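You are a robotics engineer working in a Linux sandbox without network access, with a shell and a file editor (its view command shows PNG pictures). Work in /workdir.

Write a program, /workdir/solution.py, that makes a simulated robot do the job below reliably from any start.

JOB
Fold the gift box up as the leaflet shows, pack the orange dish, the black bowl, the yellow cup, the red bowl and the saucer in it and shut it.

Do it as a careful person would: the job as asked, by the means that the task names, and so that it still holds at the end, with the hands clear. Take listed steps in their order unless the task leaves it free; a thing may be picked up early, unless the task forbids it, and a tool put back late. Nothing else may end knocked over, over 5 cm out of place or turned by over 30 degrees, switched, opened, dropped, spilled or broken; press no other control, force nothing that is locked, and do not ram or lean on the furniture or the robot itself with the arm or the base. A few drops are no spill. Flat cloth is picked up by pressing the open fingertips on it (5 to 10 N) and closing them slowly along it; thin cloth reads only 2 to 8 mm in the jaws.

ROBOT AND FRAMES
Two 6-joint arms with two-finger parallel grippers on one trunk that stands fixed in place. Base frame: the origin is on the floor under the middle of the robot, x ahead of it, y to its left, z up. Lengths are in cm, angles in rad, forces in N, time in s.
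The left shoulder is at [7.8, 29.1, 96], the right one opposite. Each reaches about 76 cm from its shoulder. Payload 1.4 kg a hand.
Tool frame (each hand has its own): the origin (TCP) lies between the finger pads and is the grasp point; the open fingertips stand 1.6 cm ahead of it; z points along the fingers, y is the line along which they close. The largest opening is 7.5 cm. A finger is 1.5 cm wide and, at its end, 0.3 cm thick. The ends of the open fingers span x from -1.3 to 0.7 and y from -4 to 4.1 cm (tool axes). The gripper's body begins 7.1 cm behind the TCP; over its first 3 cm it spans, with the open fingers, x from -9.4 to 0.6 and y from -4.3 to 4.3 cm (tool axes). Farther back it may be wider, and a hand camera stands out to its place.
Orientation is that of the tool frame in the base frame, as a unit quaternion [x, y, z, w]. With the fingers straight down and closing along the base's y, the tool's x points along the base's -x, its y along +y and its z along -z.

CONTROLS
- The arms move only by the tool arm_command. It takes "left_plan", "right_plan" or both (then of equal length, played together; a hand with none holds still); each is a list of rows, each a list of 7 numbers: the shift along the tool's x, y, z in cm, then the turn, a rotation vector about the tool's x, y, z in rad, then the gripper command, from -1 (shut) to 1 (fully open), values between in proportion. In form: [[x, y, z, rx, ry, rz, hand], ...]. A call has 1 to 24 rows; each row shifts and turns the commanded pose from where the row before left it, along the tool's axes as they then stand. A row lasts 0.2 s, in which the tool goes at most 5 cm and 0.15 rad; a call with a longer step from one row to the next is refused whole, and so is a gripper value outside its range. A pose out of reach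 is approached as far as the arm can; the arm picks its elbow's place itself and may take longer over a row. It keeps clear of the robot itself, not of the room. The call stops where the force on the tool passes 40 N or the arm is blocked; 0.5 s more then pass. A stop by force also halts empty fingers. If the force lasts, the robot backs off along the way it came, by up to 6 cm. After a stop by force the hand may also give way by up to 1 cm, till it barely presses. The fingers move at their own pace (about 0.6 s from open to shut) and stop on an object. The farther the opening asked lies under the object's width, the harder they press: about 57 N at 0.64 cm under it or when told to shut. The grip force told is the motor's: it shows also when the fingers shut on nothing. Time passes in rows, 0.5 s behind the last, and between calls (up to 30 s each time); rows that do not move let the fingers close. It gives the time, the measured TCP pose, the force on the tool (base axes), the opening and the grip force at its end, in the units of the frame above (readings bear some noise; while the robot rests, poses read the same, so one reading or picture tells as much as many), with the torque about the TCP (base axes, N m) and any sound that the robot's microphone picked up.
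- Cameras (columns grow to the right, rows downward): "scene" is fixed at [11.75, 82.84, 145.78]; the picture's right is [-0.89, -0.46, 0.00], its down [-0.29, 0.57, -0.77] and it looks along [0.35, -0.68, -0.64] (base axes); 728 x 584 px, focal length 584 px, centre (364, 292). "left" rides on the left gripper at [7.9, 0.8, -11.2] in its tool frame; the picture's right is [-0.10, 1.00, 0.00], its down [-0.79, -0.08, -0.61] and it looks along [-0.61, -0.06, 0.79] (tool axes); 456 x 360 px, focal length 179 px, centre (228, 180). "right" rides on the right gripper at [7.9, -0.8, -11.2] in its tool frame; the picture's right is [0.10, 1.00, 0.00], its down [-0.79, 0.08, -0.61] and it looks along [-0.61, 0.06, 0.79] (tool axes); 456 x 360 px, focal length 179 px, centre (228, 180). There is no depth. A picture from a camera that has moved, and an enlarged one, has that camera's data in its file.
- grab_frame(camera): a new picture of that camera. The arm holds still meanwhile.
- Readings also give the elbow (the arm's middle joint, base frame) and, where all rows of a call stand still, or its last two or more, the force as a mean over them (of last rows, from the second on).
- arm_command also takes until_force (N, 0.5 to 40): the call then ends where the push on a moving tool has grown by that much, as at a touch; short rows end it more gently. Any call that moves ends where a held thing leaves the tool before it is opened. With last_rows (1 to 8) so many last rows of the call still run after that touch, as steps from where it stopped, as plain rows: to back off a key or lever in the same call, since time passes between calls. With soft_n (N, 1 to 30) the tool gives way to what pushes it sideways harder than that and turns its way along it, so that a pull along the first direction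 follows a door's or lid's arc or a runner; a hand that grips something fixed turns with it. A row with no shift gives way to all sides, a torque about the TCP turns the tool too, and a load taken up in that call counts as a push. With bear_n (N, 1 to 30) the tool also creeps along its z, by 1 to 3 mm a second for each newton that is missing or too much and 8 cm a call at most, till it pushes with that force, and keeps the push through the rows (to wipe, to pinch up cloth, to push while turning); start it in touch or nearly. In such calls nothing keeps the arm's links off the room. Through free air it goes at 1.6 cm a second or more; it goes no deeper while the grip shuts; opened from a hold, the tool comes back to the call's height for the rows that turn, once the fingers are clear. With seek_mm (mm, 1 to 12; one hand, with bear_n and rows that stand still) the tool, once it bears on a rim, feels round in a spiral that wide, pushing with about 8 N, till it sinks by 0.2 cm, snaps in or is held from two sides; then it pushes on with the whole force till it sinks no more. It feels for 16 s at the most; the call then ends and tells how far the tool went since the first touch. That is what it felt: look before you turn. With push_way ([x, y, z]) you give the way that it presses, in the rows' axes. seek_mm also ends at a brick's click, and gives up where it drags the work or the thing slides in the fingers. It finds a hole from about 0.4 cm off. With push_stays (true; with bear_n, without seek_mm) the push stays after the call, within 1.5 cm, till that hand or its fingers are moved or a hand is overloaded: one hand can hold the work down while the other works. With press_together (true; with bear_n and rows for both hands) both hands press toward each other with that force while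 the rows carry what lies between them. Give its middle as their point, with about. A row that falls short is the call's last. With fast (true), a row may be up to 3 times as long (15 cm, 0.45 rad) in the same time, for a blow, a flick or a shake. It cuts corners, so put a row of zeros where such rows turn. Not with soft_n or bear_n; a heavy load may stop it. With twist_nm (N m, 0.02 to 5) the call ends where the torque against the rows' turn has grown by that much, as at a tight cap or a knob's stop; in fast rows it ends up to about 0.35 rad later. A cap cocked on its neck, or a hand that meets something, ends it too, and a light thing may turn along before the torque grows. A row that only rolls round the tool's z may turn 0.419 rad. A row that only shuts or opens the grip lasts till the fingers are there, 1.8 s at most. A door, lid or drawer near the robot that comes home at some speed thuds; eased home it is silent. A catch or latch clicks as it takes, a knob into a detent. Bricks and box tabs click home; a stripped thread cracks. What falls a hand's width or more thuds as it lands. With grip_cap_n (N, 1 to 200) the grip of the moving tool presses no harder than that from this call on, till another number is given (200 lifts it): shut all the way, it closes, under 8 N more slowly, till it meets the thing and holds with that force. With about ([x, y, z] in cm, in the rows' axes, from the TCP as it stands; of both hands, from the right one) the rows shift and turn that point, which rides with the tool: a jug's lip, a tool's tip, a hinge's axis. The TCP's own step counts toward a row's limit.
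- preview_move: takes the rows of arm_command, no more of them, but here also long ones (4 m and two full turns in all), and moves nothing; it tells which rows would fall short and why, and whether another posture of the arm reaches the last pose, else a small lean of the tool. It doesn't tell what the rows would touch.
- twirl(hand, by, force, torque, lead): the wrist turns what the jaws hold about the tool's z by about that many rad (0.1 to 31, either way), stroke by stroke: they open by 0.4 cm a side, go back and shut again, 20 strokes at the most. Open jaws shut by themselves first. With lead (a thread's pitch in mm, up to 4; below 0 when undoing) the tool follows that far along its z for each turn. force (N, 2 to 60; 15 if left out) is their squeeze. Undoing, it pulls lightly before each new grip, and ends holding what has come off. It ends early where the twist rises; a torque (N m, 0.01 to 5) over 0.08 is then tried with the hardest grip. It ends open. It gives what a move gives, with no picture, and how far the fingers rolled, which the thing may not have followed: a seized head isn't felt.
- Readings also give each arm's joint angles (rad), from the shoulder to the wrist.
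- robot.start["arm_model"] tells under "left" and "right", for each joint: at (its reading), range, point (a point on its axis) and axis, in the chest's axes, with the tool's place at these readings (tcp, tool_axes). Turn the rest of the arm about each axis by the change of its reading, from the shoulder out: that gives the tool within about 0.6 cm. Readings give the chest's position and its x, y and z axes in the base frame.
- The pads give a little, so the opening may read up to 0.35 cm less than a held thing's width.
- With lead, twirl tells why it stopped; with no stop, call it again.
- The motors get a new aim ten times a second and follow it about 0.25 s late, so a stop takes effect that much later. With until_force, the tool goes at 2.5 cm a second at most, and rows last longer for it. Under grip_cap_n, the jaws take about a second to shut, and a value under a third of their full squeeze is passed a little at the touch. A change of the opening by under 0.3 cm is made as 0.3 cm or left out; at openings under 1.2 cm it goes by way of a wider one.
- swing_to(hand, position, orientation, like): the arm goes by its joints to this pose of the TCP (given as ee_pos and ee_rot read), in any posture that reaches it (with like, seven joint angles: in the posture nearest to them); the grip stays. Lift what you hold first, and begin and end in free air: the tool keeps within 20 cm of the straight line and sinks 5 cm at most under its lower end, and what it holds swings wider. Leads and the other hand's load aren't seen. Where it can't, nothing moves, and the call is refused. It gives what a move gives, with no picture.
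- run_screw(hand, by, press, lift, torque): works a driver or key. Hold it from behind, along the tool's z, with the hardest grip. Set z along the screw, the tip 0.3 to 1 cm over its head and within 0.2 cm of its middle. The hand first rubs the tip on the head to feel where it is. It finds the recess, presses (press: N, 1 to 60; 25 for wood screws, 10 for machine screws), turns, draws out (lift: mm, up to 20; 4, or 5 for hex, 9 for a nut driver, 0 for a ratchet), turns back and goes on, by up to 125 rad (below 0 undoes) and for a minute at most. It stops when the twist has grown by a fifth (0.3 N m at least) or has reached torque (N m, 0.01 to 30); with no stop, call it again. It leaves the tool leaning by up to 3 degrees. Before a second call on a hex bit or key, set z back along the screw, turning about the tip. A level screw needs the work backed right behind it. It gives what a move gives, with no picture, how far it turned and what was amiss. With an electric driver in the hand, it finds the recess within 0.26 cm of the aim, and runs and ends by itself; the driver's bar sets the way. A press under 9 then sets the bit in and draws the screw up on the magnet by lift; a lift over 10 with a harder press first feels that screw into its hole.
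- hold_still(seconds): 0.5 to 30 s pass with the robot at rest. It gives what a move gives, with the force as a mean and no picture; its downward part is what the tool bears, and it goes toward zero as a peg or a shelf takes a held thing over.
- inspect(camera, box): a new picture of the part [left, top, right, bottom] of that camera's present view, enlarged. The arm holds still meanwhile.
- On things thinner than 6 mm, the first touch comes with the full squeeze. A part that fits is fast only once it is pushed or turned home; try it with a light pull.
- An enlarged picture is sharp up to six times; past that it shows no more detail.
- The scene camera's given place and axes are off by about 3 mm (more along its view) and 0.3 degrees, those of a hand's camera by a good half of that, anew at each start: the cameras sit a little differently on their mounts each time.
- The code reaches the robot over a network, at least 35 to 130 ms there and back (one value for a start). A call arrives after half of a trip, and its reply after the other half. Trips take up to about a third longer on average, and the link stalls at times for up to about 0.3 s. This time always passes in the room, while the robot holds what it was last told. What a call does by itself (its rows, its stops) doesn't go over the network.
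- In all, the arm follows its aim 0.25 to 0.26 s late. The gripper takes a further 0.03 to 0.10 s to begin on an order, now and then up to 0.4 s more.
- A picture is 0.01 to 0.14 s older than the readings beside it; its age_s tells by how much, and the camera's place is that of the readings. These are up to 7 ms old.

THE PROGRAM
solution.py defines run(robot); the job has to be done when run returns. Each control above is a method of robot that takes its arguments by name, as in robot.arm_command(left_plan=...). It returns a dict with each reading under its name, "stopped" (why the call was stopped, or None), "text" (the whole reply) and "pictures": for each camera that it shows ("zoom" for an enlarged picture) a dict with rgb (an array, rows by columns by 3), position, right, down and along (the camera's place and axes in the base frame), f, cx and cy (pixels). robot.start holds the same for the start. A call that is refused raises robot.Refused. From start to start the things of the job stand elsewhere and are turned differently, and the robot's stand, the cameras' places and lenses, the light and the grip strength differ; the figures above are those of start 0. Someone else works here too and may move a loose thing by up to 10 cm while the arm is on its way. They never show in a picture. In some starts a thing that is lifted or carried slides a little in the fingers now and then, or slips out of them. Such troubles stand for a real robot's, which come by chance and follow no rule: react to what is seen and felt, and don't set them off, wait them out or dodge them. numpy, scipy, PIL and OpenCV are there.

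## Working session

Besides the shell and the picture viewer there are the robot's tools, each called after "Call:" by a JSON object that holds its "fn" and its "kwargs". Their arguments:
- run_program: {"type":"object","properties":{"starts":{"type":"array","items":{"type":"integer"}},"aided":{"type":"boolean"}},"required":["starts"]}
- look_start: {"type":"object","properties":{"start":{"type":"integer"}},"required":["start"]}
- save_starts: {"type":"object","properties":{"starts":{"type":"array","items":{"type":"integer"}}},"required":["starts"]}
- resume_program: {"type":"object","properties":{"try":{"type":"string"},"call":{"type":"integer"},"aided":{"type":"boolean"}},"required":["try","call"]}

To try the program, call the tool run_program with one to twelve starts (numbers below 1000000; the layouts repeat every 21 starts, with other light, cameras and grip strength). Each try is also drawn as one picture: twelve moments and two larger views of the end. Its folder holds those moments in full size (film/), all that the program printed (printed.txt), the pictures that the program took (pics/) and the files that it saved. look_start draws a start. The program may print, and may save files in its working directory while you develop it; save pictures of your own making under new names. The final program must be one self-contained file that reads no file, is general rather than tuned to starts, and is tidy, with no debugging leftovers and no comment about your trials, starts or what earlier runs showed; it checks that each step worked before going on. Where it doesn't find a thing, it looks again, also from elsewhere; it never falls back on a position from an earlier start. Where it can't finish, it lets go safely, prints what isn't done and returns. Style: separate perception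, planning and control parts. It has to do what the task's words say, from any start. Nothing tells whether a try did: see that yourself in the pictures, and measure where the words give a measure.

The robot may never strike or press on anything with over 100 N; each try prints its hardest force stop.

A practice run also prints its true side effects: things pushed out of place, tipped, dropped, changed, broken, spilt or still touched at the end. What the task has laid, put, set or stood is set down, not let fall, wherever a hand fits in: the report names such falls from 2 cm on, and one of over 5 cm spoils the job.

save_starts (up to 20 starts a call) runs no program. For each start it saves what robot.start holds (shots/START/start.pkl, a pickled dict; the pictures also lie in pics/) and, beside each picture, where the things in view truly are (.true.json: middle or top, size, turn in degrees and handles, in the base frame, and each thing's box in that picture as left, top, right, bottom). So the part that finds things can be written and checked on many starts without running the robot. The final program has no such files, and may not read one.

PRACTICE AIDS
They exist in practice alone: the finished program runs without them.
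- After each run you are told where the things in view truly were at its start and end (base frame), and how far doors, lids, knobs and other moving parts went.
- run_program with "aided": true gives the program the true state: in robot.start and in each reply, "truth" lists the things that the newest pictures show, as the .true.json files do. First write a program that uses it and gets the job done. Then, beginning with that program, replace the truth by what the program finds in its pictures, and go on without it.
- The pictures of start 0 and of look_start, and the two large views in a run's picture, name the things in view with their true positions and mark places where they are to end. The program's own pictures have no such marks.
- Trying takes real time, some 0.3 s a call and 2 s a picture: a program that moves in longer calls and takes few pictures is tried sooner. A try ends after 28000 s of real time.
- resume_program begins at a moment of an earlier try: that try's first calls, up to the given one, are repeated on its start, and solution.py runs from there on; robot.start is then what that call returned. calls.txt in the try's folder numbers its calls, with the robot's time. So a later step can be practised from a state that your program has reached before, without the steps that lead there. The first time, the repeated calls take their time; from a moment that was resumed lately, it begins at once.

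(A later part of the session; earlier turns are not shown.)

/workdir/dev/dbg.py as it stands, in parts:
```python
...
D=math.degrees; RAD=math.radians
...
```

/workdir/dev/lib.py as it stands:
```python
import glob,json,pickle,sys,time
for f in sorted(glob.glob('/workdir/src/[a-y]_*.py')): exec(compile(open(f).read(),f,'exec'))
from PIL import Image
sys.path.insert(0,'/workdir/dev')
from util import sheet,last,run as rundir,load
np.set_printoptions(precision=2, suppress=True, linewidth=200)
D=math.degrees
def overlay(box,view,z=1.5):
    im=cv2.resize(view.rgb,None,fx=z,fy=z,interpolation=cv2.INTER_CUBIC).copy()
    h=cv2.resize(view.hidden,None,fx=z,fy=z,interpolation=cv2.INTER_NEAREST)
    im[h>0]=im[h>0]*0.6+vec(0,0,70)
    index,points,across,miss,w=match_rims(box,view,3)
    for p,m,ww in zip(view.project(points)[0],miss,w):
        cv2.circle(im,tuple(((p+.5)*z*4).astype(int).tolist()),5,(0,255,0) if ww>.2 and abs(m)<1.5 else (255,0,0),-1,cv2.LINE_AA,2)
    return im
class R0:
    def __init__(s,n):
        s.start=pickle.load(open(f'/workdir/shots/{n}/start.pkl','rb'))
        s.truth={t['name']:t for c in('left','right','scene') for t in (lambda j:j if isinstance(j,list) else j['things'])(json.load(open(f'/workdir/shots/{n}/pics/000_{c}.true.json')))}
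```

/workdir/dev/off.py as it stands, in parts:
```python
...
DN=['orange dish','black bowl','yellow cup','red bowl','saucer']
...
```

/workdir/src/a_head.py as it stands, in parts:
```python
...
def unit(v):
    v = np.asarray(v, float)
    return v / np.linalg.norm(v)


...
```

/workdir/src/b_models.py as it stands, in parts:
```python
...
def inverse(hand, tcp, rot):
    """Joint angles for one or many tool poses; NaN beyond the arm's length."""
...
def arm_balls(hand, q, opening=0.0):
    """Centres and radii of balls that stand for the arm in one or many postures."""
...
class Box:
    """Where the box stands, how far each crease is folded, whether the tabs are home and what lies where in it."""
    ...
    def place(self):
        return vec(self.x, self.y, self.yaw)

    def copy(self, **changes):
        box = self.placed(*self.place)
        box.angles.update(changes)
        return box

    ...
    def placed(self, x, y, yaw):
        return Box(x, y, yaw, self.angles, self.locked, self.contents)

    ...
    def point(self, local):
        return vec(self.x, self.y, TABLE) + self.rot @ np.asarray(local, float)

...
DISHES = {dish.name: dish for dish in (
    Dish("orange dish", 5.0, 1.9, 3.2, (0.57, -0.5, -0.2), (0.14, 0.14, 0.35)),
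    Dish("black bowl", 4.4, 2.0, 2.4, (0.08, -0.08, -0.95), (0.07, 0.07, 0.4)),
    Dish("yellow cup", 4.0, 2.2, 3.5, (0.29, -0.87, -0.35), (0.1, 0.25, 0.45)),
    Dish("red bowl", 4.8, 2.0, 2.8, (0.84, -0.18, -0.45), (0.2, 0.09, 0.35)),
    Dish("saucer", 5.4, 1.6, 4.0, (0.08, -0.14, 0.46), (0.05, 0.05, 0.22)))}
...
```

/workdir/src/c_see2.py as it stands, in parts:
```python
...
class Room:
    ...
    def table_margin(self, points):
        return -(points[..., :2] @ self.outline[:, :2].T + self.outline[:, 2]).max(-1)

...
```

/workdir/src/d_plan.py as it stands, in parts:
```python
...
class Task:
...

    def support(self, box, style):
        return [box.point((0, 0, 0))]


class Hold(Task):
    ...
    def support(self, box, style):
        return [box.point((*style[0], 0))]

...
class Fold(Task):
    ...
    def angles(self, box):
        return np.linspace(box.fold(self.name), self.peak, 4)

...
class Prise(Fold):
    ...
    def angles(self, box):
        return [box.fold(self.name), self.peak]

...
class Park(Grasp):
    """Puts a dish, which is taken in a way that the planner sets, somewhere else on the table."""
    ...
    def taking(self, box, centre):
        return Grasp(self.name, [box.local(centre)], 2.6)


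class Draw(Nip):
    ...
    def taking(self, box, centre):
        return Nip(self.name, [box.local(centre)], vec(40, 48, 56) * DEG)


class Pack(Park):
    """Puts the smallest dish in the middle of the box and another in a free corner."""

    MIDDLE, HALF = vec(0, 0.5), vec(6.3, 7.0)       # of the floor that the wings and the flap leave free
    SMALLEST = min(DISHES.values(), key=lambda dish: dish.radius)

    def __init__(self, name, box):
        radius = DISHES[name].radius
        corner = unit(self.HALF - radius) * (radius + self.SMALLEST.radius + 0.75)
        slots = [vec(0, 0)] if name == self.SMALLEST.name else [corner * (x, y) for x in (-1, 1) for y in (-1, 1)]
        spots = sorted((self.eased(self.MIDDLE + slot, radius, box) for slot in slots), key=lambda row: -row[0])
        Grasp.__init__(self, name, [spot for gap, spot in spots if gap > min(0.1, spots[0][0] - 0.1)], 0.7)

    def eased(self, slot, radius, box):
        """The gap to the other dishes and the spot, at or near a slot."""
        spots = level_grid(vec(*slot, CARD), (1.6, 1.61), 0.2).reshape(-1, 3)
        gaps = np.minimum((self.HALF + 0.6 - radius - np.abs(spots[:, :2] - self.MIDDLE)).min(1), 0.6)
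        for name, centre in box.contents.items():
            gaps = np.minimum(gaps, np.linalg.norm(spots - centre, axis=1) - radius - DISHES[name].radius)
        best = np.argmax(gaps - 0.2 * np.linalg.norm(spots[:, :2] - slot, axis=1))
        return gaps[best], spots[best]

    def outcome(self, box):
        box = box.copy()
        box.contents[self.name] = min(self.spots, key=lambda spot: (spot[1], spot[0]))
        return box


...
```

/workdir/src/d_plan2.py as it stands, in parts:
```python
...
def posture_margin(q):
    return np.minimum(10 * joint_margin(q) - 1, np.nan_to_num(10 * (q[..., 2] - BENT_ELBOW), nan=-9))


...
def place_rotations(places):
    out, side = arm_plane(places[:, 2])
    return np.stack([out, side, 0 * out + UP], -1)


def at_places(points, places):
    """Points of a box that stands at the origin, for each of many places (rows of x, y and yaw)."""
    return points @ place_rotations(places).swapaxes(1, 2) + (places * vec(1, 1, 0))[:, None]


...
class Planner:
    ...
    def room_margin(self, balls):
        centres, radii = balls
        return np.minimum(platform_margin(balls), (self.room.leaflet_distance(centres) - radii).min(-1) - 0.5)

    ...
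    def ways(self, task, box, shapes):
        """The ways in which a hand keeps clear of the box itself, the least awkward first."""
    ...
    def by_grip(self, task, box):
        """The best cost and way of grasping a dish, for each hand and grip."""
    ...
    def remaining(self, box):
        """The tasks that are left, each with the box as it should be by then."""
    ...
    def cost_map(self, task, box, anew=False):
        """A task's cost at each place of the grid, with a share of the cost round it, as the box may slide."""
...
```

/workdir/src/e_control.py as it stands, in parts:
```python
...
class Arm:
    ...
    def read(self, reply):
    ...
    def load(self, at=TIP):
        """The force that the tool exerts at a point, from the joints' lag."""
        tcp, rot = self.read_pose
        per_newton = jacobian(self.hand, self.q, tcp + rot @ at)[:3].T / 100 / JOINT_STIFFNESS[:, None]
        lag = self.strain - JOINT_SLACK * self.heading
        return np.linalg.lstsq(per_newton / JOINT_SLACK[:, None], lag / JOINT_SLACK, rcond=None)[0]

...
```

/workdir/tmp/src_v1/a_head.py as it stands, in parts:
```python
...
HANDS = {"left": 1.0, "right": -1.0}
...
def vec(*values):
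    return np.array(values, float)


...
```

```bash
            angles = steps(angle, min(angle + 20 * DEG, peak), DEG)
            self.insist(hand, [task.rolled(crease, a, width).but(error) for a in angles], 4)
            angle = angles[-1]
        if arm.squeeze > 1.5:
            self.wait(4)
        rest = max(crease.rest, kept_angle(task.name, angle))
        path = [crease.pinch(a, width, arm.grip, 10).but(error) for a in steps(angle, rest + 5 * DEG, 4 * DEG)]
        path += [path[-1].but(opening=width + gap, force=-6 * UP) for gap in (0.3, 0.6, 1.0, 1.5)]
        self.insist(hand, path + [unloaded(path[-1]).but(4 * UP)], 6)
        self.expect(task.name, 0.8 * rest, 10 * DEG, 0.4)
        self.review(hand, [task.name])

    def take_edge(self, task):
        """Folds a raised panel to the task's peak and keeps hold of it."""
        hand, style = self.get_ready(task, 4.5)
        crease = task.section(self.box, style)
        bite = task.bite(crease)
        self.rig.settle(hand, crease.fork(crease.rest, bite, 0, 0.7, 0.7), speed=8)
        self.insist(hand, [crease.fork(crease.rest, bite, task.PRESS)], 4, dwell=2, grip_cap_n=200)
        self.insist(hand, [crease.fork(angle, bite, task.PRESS) for angle in steps(crease.rest, task.peak, 5 * DEG)], 5)
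        return hand, style, bite

    def release_edge(self, task, hand, style, bite, box):
        """Lets a panel spring back slowly, so that it doesn't flick the box away."""
        rest = max(box.fold(task.name), kept_angle(task.name, task.peak))
        crease = task.section(box.folded(task.name, rest), style)
        path = [crease.fork(angle, bite, 4) for angle in steps(task.peak, rest, 6 * DEG)]
        path += [crease.fork(rest, bite, 0, gap / 2, gap) for gap in steps(0, 1.6, 0.25)]
        self.insist(hand, path + [path[-1].but((bite + 3) * UP)], 7)
        self.expect(task.name, rest, 10 * DEG, 1.0)
        self.review(hand, [task.name])

    def bend(self, task):
        hand, style, bite = self.take_edge(task)
        self.wait(5)
        self.release_edge(task, hand, style, bite, self.box)

    def carry(self, task):
        hand, style, bite = self.take_edge(task)
        boxes = [self.box.placed(*place) for place in path_between(self.box.place, task.path[-1])]
        self.insist(hand, [task.section(box, style).fork(task.peak, bite, 4) for box in boxes], 6)
        for name, value, spread in zip(("x", "y", "yaw"), task.path[-1], (0.7, 0.7, 0.08)):
            self.belief.expect(name, value, spread)
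        self.release_edge(task, hand, style, bite, boxes[-1])

    def flatten(self, task):
        hand, style = self.get_ready(task, 5)
        crease = task.section(self.box, style)
        landing = task.goal(crease, crease.rest, 0.6)
        self.rig.settle(hand, unloaded(landing).but(UP), 0.2, 8)
        self.insist(hand, [unloaded(landing), landing], 4, dwell=1)
        self.insist(hand, task.stroke(crease, crease.rest), 1.5, grip_cap_n=200, dwell=1)
        self.wait(4)
        crease.rest = max(crease.rest, kept_angle(task.name, task.peak))
        path = task.stroke(crease, crease.rest)[::-1] + [task.goal(crease, crease.rest, 1.0)]
        self.insist(hand, path + [unloaded(path[-1]), unloaded(path[-1]).backed(5).but(UP)], 6)
        self.expect(task.name, crease.rest, 8 * DEG, 0.6)
        for child in NAMES:
            if PANELS[child].parent == task.name:
                self.belief.loosen(child, 3 * DEG)
        self.review(hand, [task.name])

    def swing(self, task):
        hand, style = self.get_ready(task, 5)
        crease = task.section(self.box, style)
        self.rig.settle(hand, task.astride(crease, 3.2), 0.3, 8)
        taken = crease.rest + task.AHEAD
        path = [task.astride(crease, 1.4), crease.grip(taken, task.OUT, 0.6), crease.grip(taken, task.OUT)]
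        path += [crease.grip(angle, task.OUT) for angle in steps(taken, task.peak, 7 * DEG)]
        self.insist(hand, path, 6, grip_cap_n=200)
        self.wait(4)
        crease.rest = max(crease.rest, kept_angle(task.name, task.peak))
        path = [crease.grip(angle, task.OUT) for angle in steps(task.peak, crease.rest, 7 * DEG)]
        path += [crease.grip(crease.rest, task.OUT, opening) for opening in steps(0.3, 2.7, 0.6)]
        self.insist(hand, path + [path[-1].but(6 * UP)], 8)
        self.lift(OTHER[hand], 6)
        self.expect(task.name, crease.rest, 10 * DEG, 0.3)
        self.belief.loosen(PANELS[task.name].parent, 2 * DEG)
        self.review(hand, [task.name])

    def review_front(self, hand, *guesses):
        """Tells which of some shapes, each three angles and their spread in degrees, the front wall has taken."""
        self.belief.loosen_place(0.4)
        guesses = [(with_front(self.box, *guess[:3]), dict.fromkeys(FRONT, guess[3] * DEG)) for guess in guesses]
        self.belief.expect_angles(*guesses[0])
        self.review(hand, FRONT[:1], guesses)

    def raise_front(self, task):
        hand, style = self.get_ready(task, 4)
        holder, box = self.arms[OTHER[hand]].goal, self.box
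        self.rig.settle(hand, unloaded(task.goals(box, style)[0]), 0.4, 8)
        first, *_, last = task.angles(box)
        path = [task.goal(box, style, angle) for angle in (first, *steps(first, last, 4 * DEG))]
        self.insist(hand, path, 6, holder, grip_cap_n=200)
        self.wait(4)
        path = [unloaded(task.goal(box, style, angle)) for angle in steps(last, 70 * DEG, 6 * DEG)]
        self.insist(hand, path + [path[-1].backed(6)], 8, holder)
        self.lift(OTHER[hand], 8)
        self.review_front(hand, (50, 5, 22, 6), (*task.rest(box), 6))

    def break_top(self, task):
        hand, style = self.get_ready(task, 8)
        box, first = self.box, self.box.fold("inner wall")
        astride = task.astride(box, style, first, 2.2)
        self.rig.move({hand: [astride.backed(6.5)]}, 8, free=True)
        self.rig.settle(hand, astride.backed(1.5), 0.15, 8)
        self.insist(hand, [astride.backed(1.5).but(opening=1.3), astride.but(opening=1.3)], 4, dwell=1, grip_cap_n=200)
        self.insist(hand, [task.goal(box, style, first)], 4, dwell=3)
        self.insist(hand, [task.goal(box, style, angle) for angle in steps(first, task.peak, 4 * DEG)], 5)
        self.wait(5)
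        rest = first + kept_angle("wall top", task.peak - first)
        path = [unloaded(task.goal(box, style, angle)) for angle in steps(task.peak, rest, 5 * DEG)]
        path += [task.astride(box, style, rest, opening) for opening in steps(0.6, 2.4, 0.45)]
        self.insist(hand, path + [path[-1].backed(7)], 7)
        self.review_front(hand, (50, 45, 20, 8), (50, 15, 50, 8))

    def tuck(self, task):
        hand, style = self.get_ready(task, 5)
        holder, box = self.arms[OTHER[hand]].goal, self.box
        self.rig.settle(hand, unloaded(task.goals(box, style)[0]), 0.4, 8)
        first, *_, last = task.angles(box)
        path = [task.goal(box, style, angle) for angle in (first, *steps(first, last, 4 * DEG))]
        self.insist(hand, path, 5, holder, grip_cap_n=200)
        self.insist(hand, [path[-1].but(opening=0.0)], 5, holder, dwell=4)
        path = [task.pinch(box, style, *stage) for stage in ((3.0, 1.9, 3), (2.0, 2.15, 4), (1.0, 2.4, 4))]
        self.insist(hand, path, 4, holder, dwell=2)
        path = [task.pinch(box, style, 1.0, max(width, 1.0), 0).but(opening=width)
                for width in (2.0, 1.6, 1.2, 0.8, 0.0) for _ in range(4)]
        self.insist(hand, path, 4, holder, dwell=2)
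        path = [path[-1].but(opening=opening) for opening in steps(0.6, 2.6, 0.4)]
        self.insist(hand, path + [path[-1].but(8 * UP)], 7, holder)
        self.lift(OTHER[hand], 8)
        self.review_front(hand, (90, 76, 103, 3), (52, 51, 43, 8))

    def seat(self, task):
        hand, style = self.get_ready(task, 4)
        goal = task.goals(self.box, style)[0]
        self.rig.settle(hand, unloaded(goal).but(UP), 0.2)
        self.insist(hand, [goal.but(force=-press * UP) for press in (4, 8, 12, 16, 20, 25) for _ in range(3)], 4)
        self.lift(hand, 6)
        self.belief.locked = self.rig.clicks >= 2
        if self.belief.locked:
            self.review_front(hand, (90, 90, 90, 1.5))
        else:
            self.review_front(hand, (90, 76, 103, 3), (52, 51, 43, 8))

    def review_lid(self, hand, *guesses):
        """Tells which of some shapes, each the back wall's and the lid's angle and their spread, the lid has taken."""
        self.belief.loosen_place(0.4)
        names = ["back wall", "lid"]
        guesses = [(self.box.copy(**dict(zip(names, vec(*guess[:2]) * DEG))), dict.fromkeys(names, guess[2] * DEG))
                   for guess in guesses]
        self.belief.expect_angles(*guesses[0])
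        self.review(hand, names[1:], guesses)

    def lift_lid(self, task):
        hand, style = self.get_ready(task, 6)
        box, first = self.box, self.box.fold("back wall")
        astride = task.goal(box, style, first, 2.4)
        self.rig.move({hand: [astride.backed(4.5)]}, 8, free=True)
        self.rig.settle(hand, astride, 0.3, 8)
        self.insist(hand, [astride.but(opening=1.0), astride.but(opening=0.0)], 5, dwell=4, grip_cap_n=16)
        self.insist(hand, [task.goal(box, style, angle) for angle in steps(first, task.peak, 4 * DEG)], 7)
        self.wait(4)
        rest = 13 * DEG
        box = box.folded("back wall", rest)
        path = [unloaded(task.goal(box, style, angle)) for angle in steps(task.peak, rest, 5 * DEG)]
        path += [task.goal(box, style, rest, opening) for opening in (0.6, 1.2, 2.4)]
        self.insist(hand, path + [path[-1].backed(6)], 8)
        self.lift(OTHER[hand], 8, task.holding.opening)
        self.belief.loosen("flap", 5 * DEG)
        self.review_lid(hand, (12, 5, 6))

    def sweep(self, task, box, first, last, speed=8):
        self.insist(task.way.hand, [task.goal(box, task.way.style, angle) for angle in steps(first, last, 3 * DEG)], speed)

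    def push_lid(self, task):
        hand, style = self.get_ready(task, 5)
        box = self.box
        self.rig.settle(hand, unloaded(task.goals(box, style)[0]), 0.4, 8)
        self.sweep(task, box, task.rest(box), task.peak)
        self.wait(4)
        path = [unloaded(task.goal(box, style, angle)) for angle in steps(task.peak, 44 * DEG, 4 * DEG)]
        self.insist(hand, path + [path[-1].backed(6)], 8)
        self.lift(OTHER[hand], 8, task.holding.opening)
        self.review_lid(hand, (46, 8, 7), (box.fold("back wall") / DEG, box.fold("lid") / DEG, 6))

    def shut(self, task):
        hand, style = self.get_ready(task, 5)
        box, other, horn = self.box, OTHER[hand], task.holding

        def lean(first, last, slack, press):
            return [horn.leaning(box, task.holder.style, angle, slack, press) for angle in steps(first, last, 6 * DEG)]

        def bear(angle, press):
            self.insist(hand, [task.goal(box, style, angle).but(force=-press * UP)], 4, dwell=2)

        self.rig.settle(hand, unloaded(task.goals(box, style)[0]), 0.4, 8)
        self.sweep(task, box, task.rest(box), task.UPRIGHT)
        self.insist(other, lean(0, 0, 0.35, 0) + lean(0, horn.WIDE, 0.35, 0) + lean(horn.WIDE, horn.WIDE, 0, 3), 5)
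        self.sweep(task, box, task.UPRIGHT, task.LANDED, 6)
        bear(task.LANDED, 2)
        self.insist(other, lean(horn.WIDE, horn.STEEP, 0.1, 2), 3, dwell=1)
        for angle in steps(task.LANDED, task.GUIDED, 4.5 * DEG):
            bear(angle, 3)
        path = lean(horn.STEEP, 45 * DEG, 0.4, 0)
        self.insist(other, path + [path[-1].backed(2), path[-1].backed(7)], 5)
        for press in (4, 8):
            bear(task.peak, press)
        self.wait(4)
        self.lift(hand, 15)
        self.wait(8)
        self.review_lid(hand, (90, 90, 2), (75, 60, 10), (60, 40, 10))


# ======================================================================================
# Control: the dishes
# ======================================================================================

class Packing(Looking):
    GRIP = 20.0

    def spot_dish(self, hand, name, around, half):
        """Where the hand's camera sees a dish on the level of a point near it; None if it doesn't."""
        view = self.rig.view(hand)
        centre, score = find_dish(view, colour_kinds(view), DISHES[name], around, (half, half))
        return centre if score > 0.45 else None

    def take(self, task):
        """Picks a dish up, after feeling the table beside it."""
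        name, hand, (_, heading, *grip) = task.name, task.taken.hand, task.taken.style
        arm, planned, heading = self.arms[hand], self.room.dishes[name], heading + self.box.yaw
        taking = task.taking(self.box, planned)
        self.rest(OTHER[hand])
        self.travel(hand, taking.goal(planned, heading, *grip).backed(6))
        centre = self.spot_dish(hand, name, planned, 13)
        if centre is None:
            del self.room.dishes[name]
            raise Changed(f"the {name} isn't where it was")
        self.room.dishes[name] = centre
        if np.linalg.norm(centre - planned) > 3:
            raise Changed(f"the {name} isn't where it was")
        goal = taking.goal(centre, heading, *grip)
        self.rig.settle(hand, goal.backed(3), 0.2, 8)
        centre = self.spot_dish(hand, name, centre, 2)
        if centre is None:
            raise Setback(f"the {name} can't be seen from close by")
        goal = taking.goal(centre, heading, *grip)
        self.insist(hand, [goal.backed(2), goal, goal.but(force=-5 * UP)], 4, dwell=1)
        centre[2] += (arm.point(goal.at) - goal.point)[2] + taking.GAP
        felt = self.spot_dish(hand, name, centre, 1.5)
        goal = taking.goal(centre if felt is None else felt, heading, *grip)
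        self.insist(hand, [goal], 4, dwell=1)
        self.insist(hand, [goal.but(opening=0.0)], 4, dwell=6, grip_cap_n=self.GRIP)
        self.check_grip(task)
        self.rig.move({hand: [goal.but(7 * UP, opening=0.0)]}, 8, free=True)
        return hand

    def check_grip(self, task):
        if not task.width - 0.9 < self.arms[task.way.hand].opening < task.width + 0.5:
            raise Setback(f"the {task.name} isn't in the hand")

    def put(self, task):
        """Takes a dish to the task's spot and sets it down; returns where it is seen then."""
        hand, name = self.take(task), task.name
        arm, style = self.arms[hand], task.way.style
        self.check_grip(task)
        self.travel(hand, task.goals(self.box, style)[1], name)
        self.check_grip(task)
        if name in self.room.dishes and isinstance(task, Pack):
            view = self.rig.view(hand)
            view.hide(arm.point(TIP - UP) + (DISHES[name].points - UP) * 1.3, 0.3)
            self.belief.update(view)
        goal = task.goals(self.box, style)[0].but(opening=None)
        self.rig.settle(hand, goal.but(3 * UP), 0.2, 8)
        self.insist(hand, [goal.but(UP), goal, goal.but(force=-3.5 * UP)], 3, dwell=1)
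        down = goal.but(point=arm.point(goal.at), force=-UP)
        path = [down.but(opening=opening) for opening in steps(arm.opening, task.opening, 0.4) for _ in range(2)]
        self.insist(hand, path, 4, dwell=2)
        self.insist(hand, [unloaded(path[-1]).but(height * UP) for height in (0, 2.5, 7)], 5, free=True)
        del self.room.dishes[name]
        return self.spot_dish(hand, name, self.box.point(style[0]), 3)

    def park(self, task):
        centre = self.put(task)
        if centre is not None:
            self.room.dishes[task.name] = centre

    def pack(self, task):
        centre = self.put(task)
        if centre is not None:
            self.belief.contents[task.name] = self.box.local(centre)


# ======================================================================================
# The job
# ======================================================================================

class Job(Folding, Packing):
    SKILLS = {Prise: Folding.prise, Bend: Folding.bend, Carry: Folding.carry, Flatten: Folding.flatten,
              Swing: Folding.swing, Raise: Folding.raise_front, Break: Folding.break_top, Tuck: Folding.tuck,
              Seat: Folding.seat, Lift: Folding.lift_lid, Push: Folding.push_lid, Shut: Folding.shut,
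              Park: Packing.park, Draw: Packing.park, Pack: Packing.pack}
    ATTEMPTS = 8

    def __init__(self, robot):
        super().__init__(robot)
        self.attempts = Counter()

    def begin(self):
        self.survey()
        self.planner.pick_first_side(self.box)

    def carry_out(self, task):
        """Makes one attempt at a task, and takes stock if it goes wrong."""
        self.attempts[str(task)] += 1
        if self.attempts[str(task)] > self.ATTEMPTS:
            raise Failed(f"no attempt to {task} has worked")
        try:
            self.SKILLS[type(task)](self, task)
        except Changed as change:
            print(f"{task}: {change}")
            self.let_go_of_all()
            return
        except Setback as setback:
            print(f"{task}: {setback}")
            self.let_go_of_all()
            self.belief.loosen_place(1.5)
            names = [name for name in task.touched if not (self.belief.locked and name in FRONT)]
            for name in names:
                self.belief.loosen(name, 15 * DEG)
            self.review(task.way.hand, names)
        self.planner.note(task)

    def work(self):
        while True:
            self.seek_dishes()
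            task = self.planner.plan(self.box)
            if task is None:
                break
            self.carry_out(task)
        for hand in HANDS:
            self.rest(hand)
E
python3 - <<'E'
def sub(p,a,b,n=1):
    s=open(p).read()
    assert s.count(a)>=1,(p,a)
    open(p,'w').write(s.replace(a,b,n))
sub('/workdir/src/a_head.py','''def vec(''','''class Changed(Setback):
    """Things aren't as the plan took them to be."""


def vec(''')
sub('/workdir/src/d_plan2.py','''    def rate(self, way''','''    def note(self, task):
        """Should a task be needed again, other ways than those it has had are the better."""
        self.tried[str(task), task.way.hand, str(task.way.style)] += 1

    def rate(self, way''')
E
cd /workdir; sed -i 's/elif isinstance(task,Park): room/elif isinstance(task,(Park,Draw)): room/; s/out.append(f.park {task.name\[:3\]}/out.append(f'"'"'{type(task).__name__} {task.name[:3]}/' tmp/p1.py
export OMP_NUM_THREADS=1; (timeout 570 python3 tmp/p1.py q 0 3 6 7 11 > tmp/l0 2>&1 &) ; timeout 570 python3 tmp/p1.py q 13 15 16 18 20 > tmp/l1 2>&1; sleep 15; cat tmp/l0 tmp/l1
```

```text
0 [51.  5.] Pr1.2 Be0.5 Pr0.6 [50,8,30] Pr0.7 Be0.5 Fl0.6 Fl0.9 Sw1.1 Park bla[37. 58.] Park ora[ 63. -48.] [44,-20,-10] Sw0.8 Sw0.6 Sw1.7 Ra0.0 Br0.3 Tu0.0 Se0.0 Pr1.6 [47,0,10] Be0.0 Fl1.6 Pr0.0 Be0.0 Fl1.0 Pr0.6 Be0.1 Fl0.8 Li0.6 Pu0.0 o1.4 b0.9 y1.5 r1.2 [47,0,0] [47,0,10] [47,0,0] [47,0,10] [47,0,0] [47,0,10] [47,0,0] [47,0,10] [47,0,0] [47,0,10] [47,0,0] [47,0,10] [47,0,0] [47,0,10] [47,0,0] [47,0,10] [47,0,0] [47,0,10] [47,0,0] [47,0,10] [47,0,0] [47,0,10] [47,0,0] [47,0,10] [47,0,0] [47,0,10] [47,0,0] [47,0,10] [47,0,0] [47,0,10] [47,0,0] [47,0,10] [47,0,0] [47,0,10] [47,0,0] 80s
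3 [51. -5.] Pr1.7 Be0.7 Pr0.3 Park red[41. 52.] [44,4,30] Pr0.2 Be0.1 Fl0.6 Fl0.8 Sw0.4 [44,-8,10] Sw0.8 Sw0.6 Park yel[45. 44.] [38,-8,0] Sw1.5 [44,-4,0] Ra0.4 Br0.3 Tu0.0 Se0.0 Pr0.4 Be0.0 Fl1.8 Pr0.0 Be0.0 Fl1.2 Pr0.6 Be0.1 Fl0.7 Li0.5 Pu0.0 o0.7 b0.6 y0.5 r0.8 Park sau[47. 38.] s1.6 Sh0.0 60s
6 [ 50. -12.] Pr1.5 Be0.2 Pr0.0 Park yel[ 39. -56.] Park red[47. 40.] [41,-12,0] Pr0.1 Be0.0 Fl0.7 Fl1.3 Sw0.3 Sw0.8 Sw0.6 Sw2.0 Ra0.0 Br0.3 Tu0.0 Se0.0 [56,-8,40] Pr0.0 Be0.0 Fl0.8 Pr0.0 Be0.0 Fl0.6 Pr0.8 Be0.1 Fl0.7 [41,-8,0] Li0.6 Pu0.0 o0.7 b1.3 y1.4 r1.3 [41,-4,0] [44,-4,0] [41,-4,0] [44,-4,0] [41,-4,0] [44,-4,0] [41,-4,0] [44,-4,0] [41,-4,0] [44,-4,0] [41,-4,0] [44,-4,0] [41,-4,0] [44,-4,0] [41,-4,0] [44,-4,0] [41,-4,0] [44,-4,0] [41,-4,0] [44,-4,0] [41,-4,0] [44,-4,0] [41,-4,0] [44,-4,0] [41,-4,0] [44,-4,0] [41,-4,0] [44,-4,0] [41,-4,0] [44,-4,0] [41,-4,0] [44,-4,0] [41,-4,0] [44,-4,0] [41,-4,0] 83s
7 [ 48. -10.] Pr0.6 Be0.1 Pr0.0 Pr1.0 Be0.5 Fl0.8 Fl1.0 Sw0.3 Sw0.8 Sw1.5 Park ora[ 39. -54.] [44,-20,-10] Sw1.7 Ra0.0 Br0.3 Tu0.0 Se0.0 Pr1.6 Be0.4 Fl2.7 Park red[47. 50.] [47,0,10] Pr0.0 Be0.0 Fl1.0 Pr0.6 Be0.1 Fl0.8 Li0.6 Pu0.0 o1.1 b1.1 y1.9 r0.6 [47,0,0] [47,0,10] [47,0,0] [47,0,10] [47,0,0] [47,0,10] [47,0,0] [47,0,10] [47,0,0] [47,0,10] [47,0,0] [47,0,10] [47,0,0] [47,0,10] [47,0,0] [47,0,10] [47,0,0] [47,0,10] [47,0,0] [47,0,10] [47,0,0] [47,0,10] [47,0,0] [47,0,10] [47,0,0] [47,0,10] [47,0,0] [47,0,10] [47,0,0] [47,0,10] [47,0,0] [47,0,10] [47,0,0] [47,0,10] [47,0,0] [47,0,10] 78s
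13 [47. -9.] Pr1.0 Be0.2 Pr0.0 Park bla[ 45. -46.] Park red[45. 46.] [38,-8,0] Pr0.1 Be0.0 Fl0.6 Fl0.9 Sw0.3 Sw0.8 Sw0.6 Sw1.5 Ra0.0 Br0.3 Tu0.0 Se0.0 Pr0.0 Be0.0 Fl1.5 Pr0.0 Be0.0 Fl0.9 Pr0.6 Be0.1 Fl0.9 Li0.6 Pu0.0 o0.7 b0.6 Draw yel[ 47. -38.] y0.3 r0.7 Park sau[47. 40.] s1.4 Sh0.0 59s
15 [49. -5.] Pr1.0 Be0.5 Pr0.3 [47,-4,-10] Pr1.0 Be0.7 Fl0.9 Fl1.0 Sw0.3 Sw0.8 Park ora[ 41. -52.] [50,-20,30] Sw0.6 Sw0.9 [47,-4,0] Ra0.4 Br0.4 Tu0.0 Se0.0 Pr0.9 Be0.0 Fl1.9 Park sau[41. 52.] [47,0,10] Pr0.0 Be0.0 Fl1.0 Pr0.6 Be0.1 Fl0.8 Li0.6 Pu0.0 o1.1 Draw bla[ 49. -30.] b1.1 y1.4 r0.6 [47,0,0] [47,0,10] [47,0,0] [47,0,10] [47,0,0] [47,0,10] [47,0,0] [47,0,10] [47,0,0] [47,0,10] [47,0,0] [47,0,10] [47,0,0] [47,0,10] [47,0,0] [47,0,10] [47,0,0] [47,0,10] [47,0,0] [47,0,10] [47,0,0] [47,0,10] [47,0,0] [47,0,10] [47,0,0] [47,0,10] [47,0,0] [47,0,10] [47,0,0] [47,0,10] [47,0,0] [47,0,10] [47,0,0] 78s
16 [ 42. -15.] Pr0.1 Be0.0 Pr0.3 Pr0.2 Be0.0 Fl1.3 Fl0.8 Sw0.3 Sw0.8 Sw0.6 Sw1.4 [38,-4,0] Ra0.2 Br0.3 Tu0.0 Se0.0 Pr0.0 Be0.0 Fl1.7 Pr0.0 Be0.0 Fl1.1 Pr0.6 Be0.1 Fl0.8 FAILED the red bowl can't be moved 50s
18 [52.  3.] Pr0.7 Be0.3 Pr0.6 Pr1.0 Be0.7 Fl1.5 Fl1.1 Sw1.1 Park ora[ 43. -48.] [41,-12,0] Sw0.8 Sw0.6 Sw2.0 Ra0.0 Br0.3 Tu0.0 Se0.0 [56,-8,40] Pr0.0 Be0.0 Fl0.8 Pr0.0 Be0.0 Fl0.6 [41,0,0] Pr0.6 Be0.1 Fl0.7 Li0.4 Pu0.0 o0.7 b0.6 Draw yel[ 49. -28.] y0.3 r0.7 s1.4 Sh0.0 56s
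20 [ 47. -17.] Pr1.0 Be0.0 Pr0.0 Park bla[ 39. -56.] [44,-20,-10] Pr0.0 Be0.0 Fl0.8 Fl1.3 Sw0.3 Sw0.8 Sw0.6 Sw1.7 Ra0.0 Br0.3 Tu0.0 Se0.0 Pr1.6 Be0.4 Fl2.7 [44,-16,20] Pr0.0 Be0.0 Fl0.6 Pr2.3 Be0.1 Fl1.0 Park sau[47. 44.] [44,-4,-10] Park red[57. 42.] Li0.4 Pu0.1 Draw ora[ 47. -38.] o0.7 b0.6 y0.3 r1.0 s1.6 Sh0.1 60s
```

```bash
cd /workdir && cat > tmp/p3.py <<'E'
exec(open('dev/off.py').read())
rooms=pickle.load(open('tmp/rooms.pkl','rb'))
room,_=rooms[10]; pl=Planner(room); room.dishes={}
b=Box(42,-4,0)
for t,s in pl.remaining(b):
    if isinstance(t,Pack): base=s; break
print({k:round(D(v)) for k,v in base.angles.items()})
corner={'fn':(-1,-1),'ff':(1,-1),'bn':(-1,1),'bf':(1,1)}
for name in ('saucer','red bowl'):
  for key,(sx,sy) in corner.items():
    box=base.copy(); box.contents={'yellow cup':vec(0,.5,.3)}
    others=[k for k in DN if k not in(name,'yellow cup')]
    for o,k in zip(others,[k for k in corner if k!=key]):
        box.contents[o]=vec(3.35*corner[k][0],.5+3.9*corner[k][1],.3)
    task=Pack(name,box); ws=pl.ways(task,box,[box])
    print(name,key,np.round(task.spots,1).tolist(),sorted({(round(D(w.style[1])),round(D(w.style[2])),round(float(w.cost),1)) for w in ws})[:14])
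    for h in HANDS:
        task.hands=[h]; m=pl.cost_map(task,box,True); print('   ',h,(m<3).sum(),(m<29).sum())
room,_=rooms[16]; pl=Planner(room); box=base.placed(38,-4,0).copy(**{'back wall':0,'lid':0})
t=Park('red bowl',[]).taking(box,room.dishes['red bowl']); ws=pl.ways(t,box,[box]); print(room.dishes['red bowl'],len(ws),pl.by_grip(t,box))
for w in ws:
    P=box.place[None]; q=inverse(w.hand,at_places(w.tcps,P),place_rotations(P)[:,None]@w.rots)
    if posture_margin(q).min()>0: print(w.hand,np.degrees(w.style[1:]).round(),round(float(w.cost),1),pl.room_margin(arm_balls(w.hand,q,w.opening)).min().round(1),room.table_margin(room.dishes['red bowl']).round(1))
E
OMP_NUM_THREADS=1 python3 tmp/p3.py | cut -c1-260 | head -50
```

```text
{'front wall': 90, 'wall top': 90, 'inner wall': 90, 'back wall': 46, 'lid': 8, 'flap': 78, 'near side': 91, 'near front ear': 88, 'near back ear': 88, 'near wing': 102, 'far side': 91, 'far front ear': 88, 'far back ear': 88, 'far wing': 102}
saucer fn [[-3.5, -3.7, 0.3]] [(45, 0, 1.4)]
    left 215 220
    right 401 401
saucer ff [[3.5, -3.7, 0.3]] [(135, 0, 1.2)]
    left 0 0
    right 221 225
saucer bn [[-3.5, 4.7, 0.3]] [(135, 30, 1.6), (315, 0, 0.8)]
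    left 284 285
    right 380 383
saucer bf [[3.5, 4.7, 0.3]] [(45, 30, 1.6), (225, 0, 0.8)]
    left 295 297
    right 432 434
red bowl fn [[-3.3, -3.4, 0.3]] [(45, -10, 1.6), (45, 0, 0.9), (45, 10, 1.7), (60, 0, 1.4), (105, 30, 2.0), (195, 30, 1.7), (210, 30, 1.9), (225, 30, 1.6), (240, 30, 1.5), (255, 30, 1.5)]
    left 343 347
    right 484 488
red bowl ff [[3.3, -3.4, 0.3]] [(75, 30, 2.0), (120, 0, 1.4), (135, -10, 1.6), (135, 0, 0.8), (135, 10, 1.7), (285, 30, 1.5), (285, 40, 2.1), (300, 30, 1.5), (315, 30, 1.6), (330, 30, 1.9), (345, 30, 1.7)]
    left 380 390
    right 483 486
red bowl bn [[-3.3, 4.4, 0.3]] [(105, 20, 1.8), (105, 30, 1.5), (120, 30, 1.6), (135, 30, 1.4), (150, 30, 2.0), (285, -10, 1.6), (300, -10, 1.5), (315, 0, 0.6), (315, 10, 1.4), (330, 0, 1.5)]
    left 357 361
    right 441 442
red bowl bf [[3.3, 4.4, 0.3]] [(30, 30, 2.0), (45, 30, 1.4), (60, 30, 1.6), (75, 20, 1.8), (75, 30, 1.5), (210, 0, 1.5), (225, -10, 1.7), (225, 0, 0.6), (225, 10, 1.4), (240, -10, 1.5), (255, -10, 1.6)]
    left 329 333
    right 441 442
[23.5  6.7 74. ] 250 {}
right [105.   0.] 0.0 -1.4 0.8
right [120.   0.] 0.0 -2.8 0.8
right [135.   0.] 0.0 -3.8 0.8
right [150.   0.] 0.0 -4.5 0.8
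right [165.   0.] 0.0 -4.7 0.8
right [180.   0.] 0.0 -4.4 0.8
left [195.   0.] 0.0 -4.7 0.8
left [210.   0.] 0.1 -4.5 0.8
right [90.  0.] 0.1 -0.6 0.8
left [225.   0.] 0.1 -3.8 0.8
left [330.   0.] 0.1 -4.3 0.8
right [330.   0.] 0.1 -4.3 0.8
left [ 0. 10.] 0.2 -4.3 0.8
right [ 0. 10.] 0.2 -4.3 0.8
right [105. -10.] 0.2 -1.7 0.8
right [105.  10.] 0.2 -1.0 0.8
right [120. -10.] 0.2 -3.4 0.8
right [120.  10.] 0.2 -2.1 0.8
right [135. -10.] 0.2 -4.7 0.8
right [135.  10.] 0.2 -2.8 0.8
right [150. -10.] 0.2 -4.9 0.8
right [150.  10.] 0.2 -3.3 0.8
right [165. -10.] 0.2 -4.9 0.8
right [165.  10.] 0.2 -3.3 0.8
```

```bash
cd /workdir && python3 - <<'E'
def sub(p,a,b,n=1):
    s=open(p).read()
    assert s.count(a)>=1,(p,a)
    open(p,'w').write(s.replace(a,b,n))
P='src/d_plan.py'
sub(P,'''    def support(self, box, style):
        return [box.point(style[0])]

''','')
sub(P,'''    """Puts the smallest dish in the middle of the box and another in a free corner."""''','''    """Puts a dish in a free corner of the box, or the last one in the middle."""''')
sub(P,'''    SMALLEST = min(DISHES.values(), key=lambda dish: dish.radius)
''','''    LAST = list(DISHES)[-1]
''')
sub(P,'''        corner = unit(self.HALF - radius) * (radius + self.SMALLEST.radius + 0.75)
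        slots = [vec(0, 0)] if name == self.SMALLEST.name else [corner * (x, y) for x in (-1, 1) for y in (-1, 1)]
''','''        corner = unit(self.HALF - radius) * (radius + DISHES[self.LAST].radius + 0.8)
        slots = [vec(0, 0)] if name == self.LAST else [corner * (x, y) for x in (-1, 1) for y in (-1, 1)]
''')
E
export OMP_NUM_THREADS=1; (timeout 570 python3 tmp/p1.py q 0 6 7 11 > tmp/l0 2>&1 &) ; timeout 570 python3 tmp/p1.py q 15 16 37 24 > tmp/l1 2>&1; sleep 15; cat tmp/l0 tmp/l1 | sed -E 's/(Pr|Be|Fl|Sw|Ra|Br|Tu|Se|Li|Pu)[01]\.[0-9] //g'
```

```text
0 [51.  5.] [50,8,30] Park bla[ 45. -46.] [47,-8,-10] [44,-20,-10] [47,0,10] o1.9 b1.1 Park yel[ 49. -28.] y1.0 r1.1 s1.0 Sh0.1 52s
6 [ 50. -12.] Park yel[ 39. -56.] Park red[47. 40.] [41,-12,0] Sw2.0 [56,-8,40] [41,-8,0] o1.2 b1.7 y0.9 [41,-4,0] [44,-4,0] [41,-4,0] [44,-4,0] [41,-4,0] [44,-4,0] [41,-4,0] [44,-4,0] [41,-4,0] [44,-4,0] [41,-4,0] [44,-4,0] [41,-4,0] [44,-4,0] [41,-4,0] [44,-4,0] [41,-4,0] [44,-4,0] [41,-4,0] [44,-4,0] [41,-4,0] [44,-4,0] [41,-4,0] [44,-4,0] [41,-4,0] [44,-4,0] [41,-4,0] [44,-4,0] [41,-4,0] [44,-4,0] [41,-4,0] [44,-4,0] [41,-4,0] [44,-4,0] [41,-4,0] [44,-4,0] 81s
7 [ 48. -10.] Park ora[ 39. -54.] [44,-20,-10] [56,-12,30] [47,-8,-10] o1.2 b1.1 Park yel[ 47. -38.] y0.9 Park red[47. 40.] [47,0,10] r1.1 s0.8 Sh0.1 56s
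15 [49. -5.] [47,-4,-10] Park ora[ 41. -52.] [50,-20,30] [47,-4,0] [47,-4,10] o1.2 Draw bla[ 49. -30.] b1.1 [47,0,10] y1.2 r1.1 s0.8 Sh0.1 51s
16 [ 42. -15.] [38,-4,0] Park red[ 47. -30.] o1.2 b1.1 y0.9 [41,-16,40] r1.7 [38,-8,10] s0.8 Sh0.0 58s
37 [ 42. -15.] [38,-4,0] Park red[ 47. -30.] o1.2 b1.1 y0.9 [41,-16,40] r1.7 [38,-8,10] s0.8 Sh0.0 57s
24 [51. -5.] Park red[43. 52.] [44,4,30] Park yel[51. 46.] [38,-8,0] [44,-4,0] o1.2 b1.1 y0.8 [44,0,0] r1.3 s1.7 Sh0.0 50s
```

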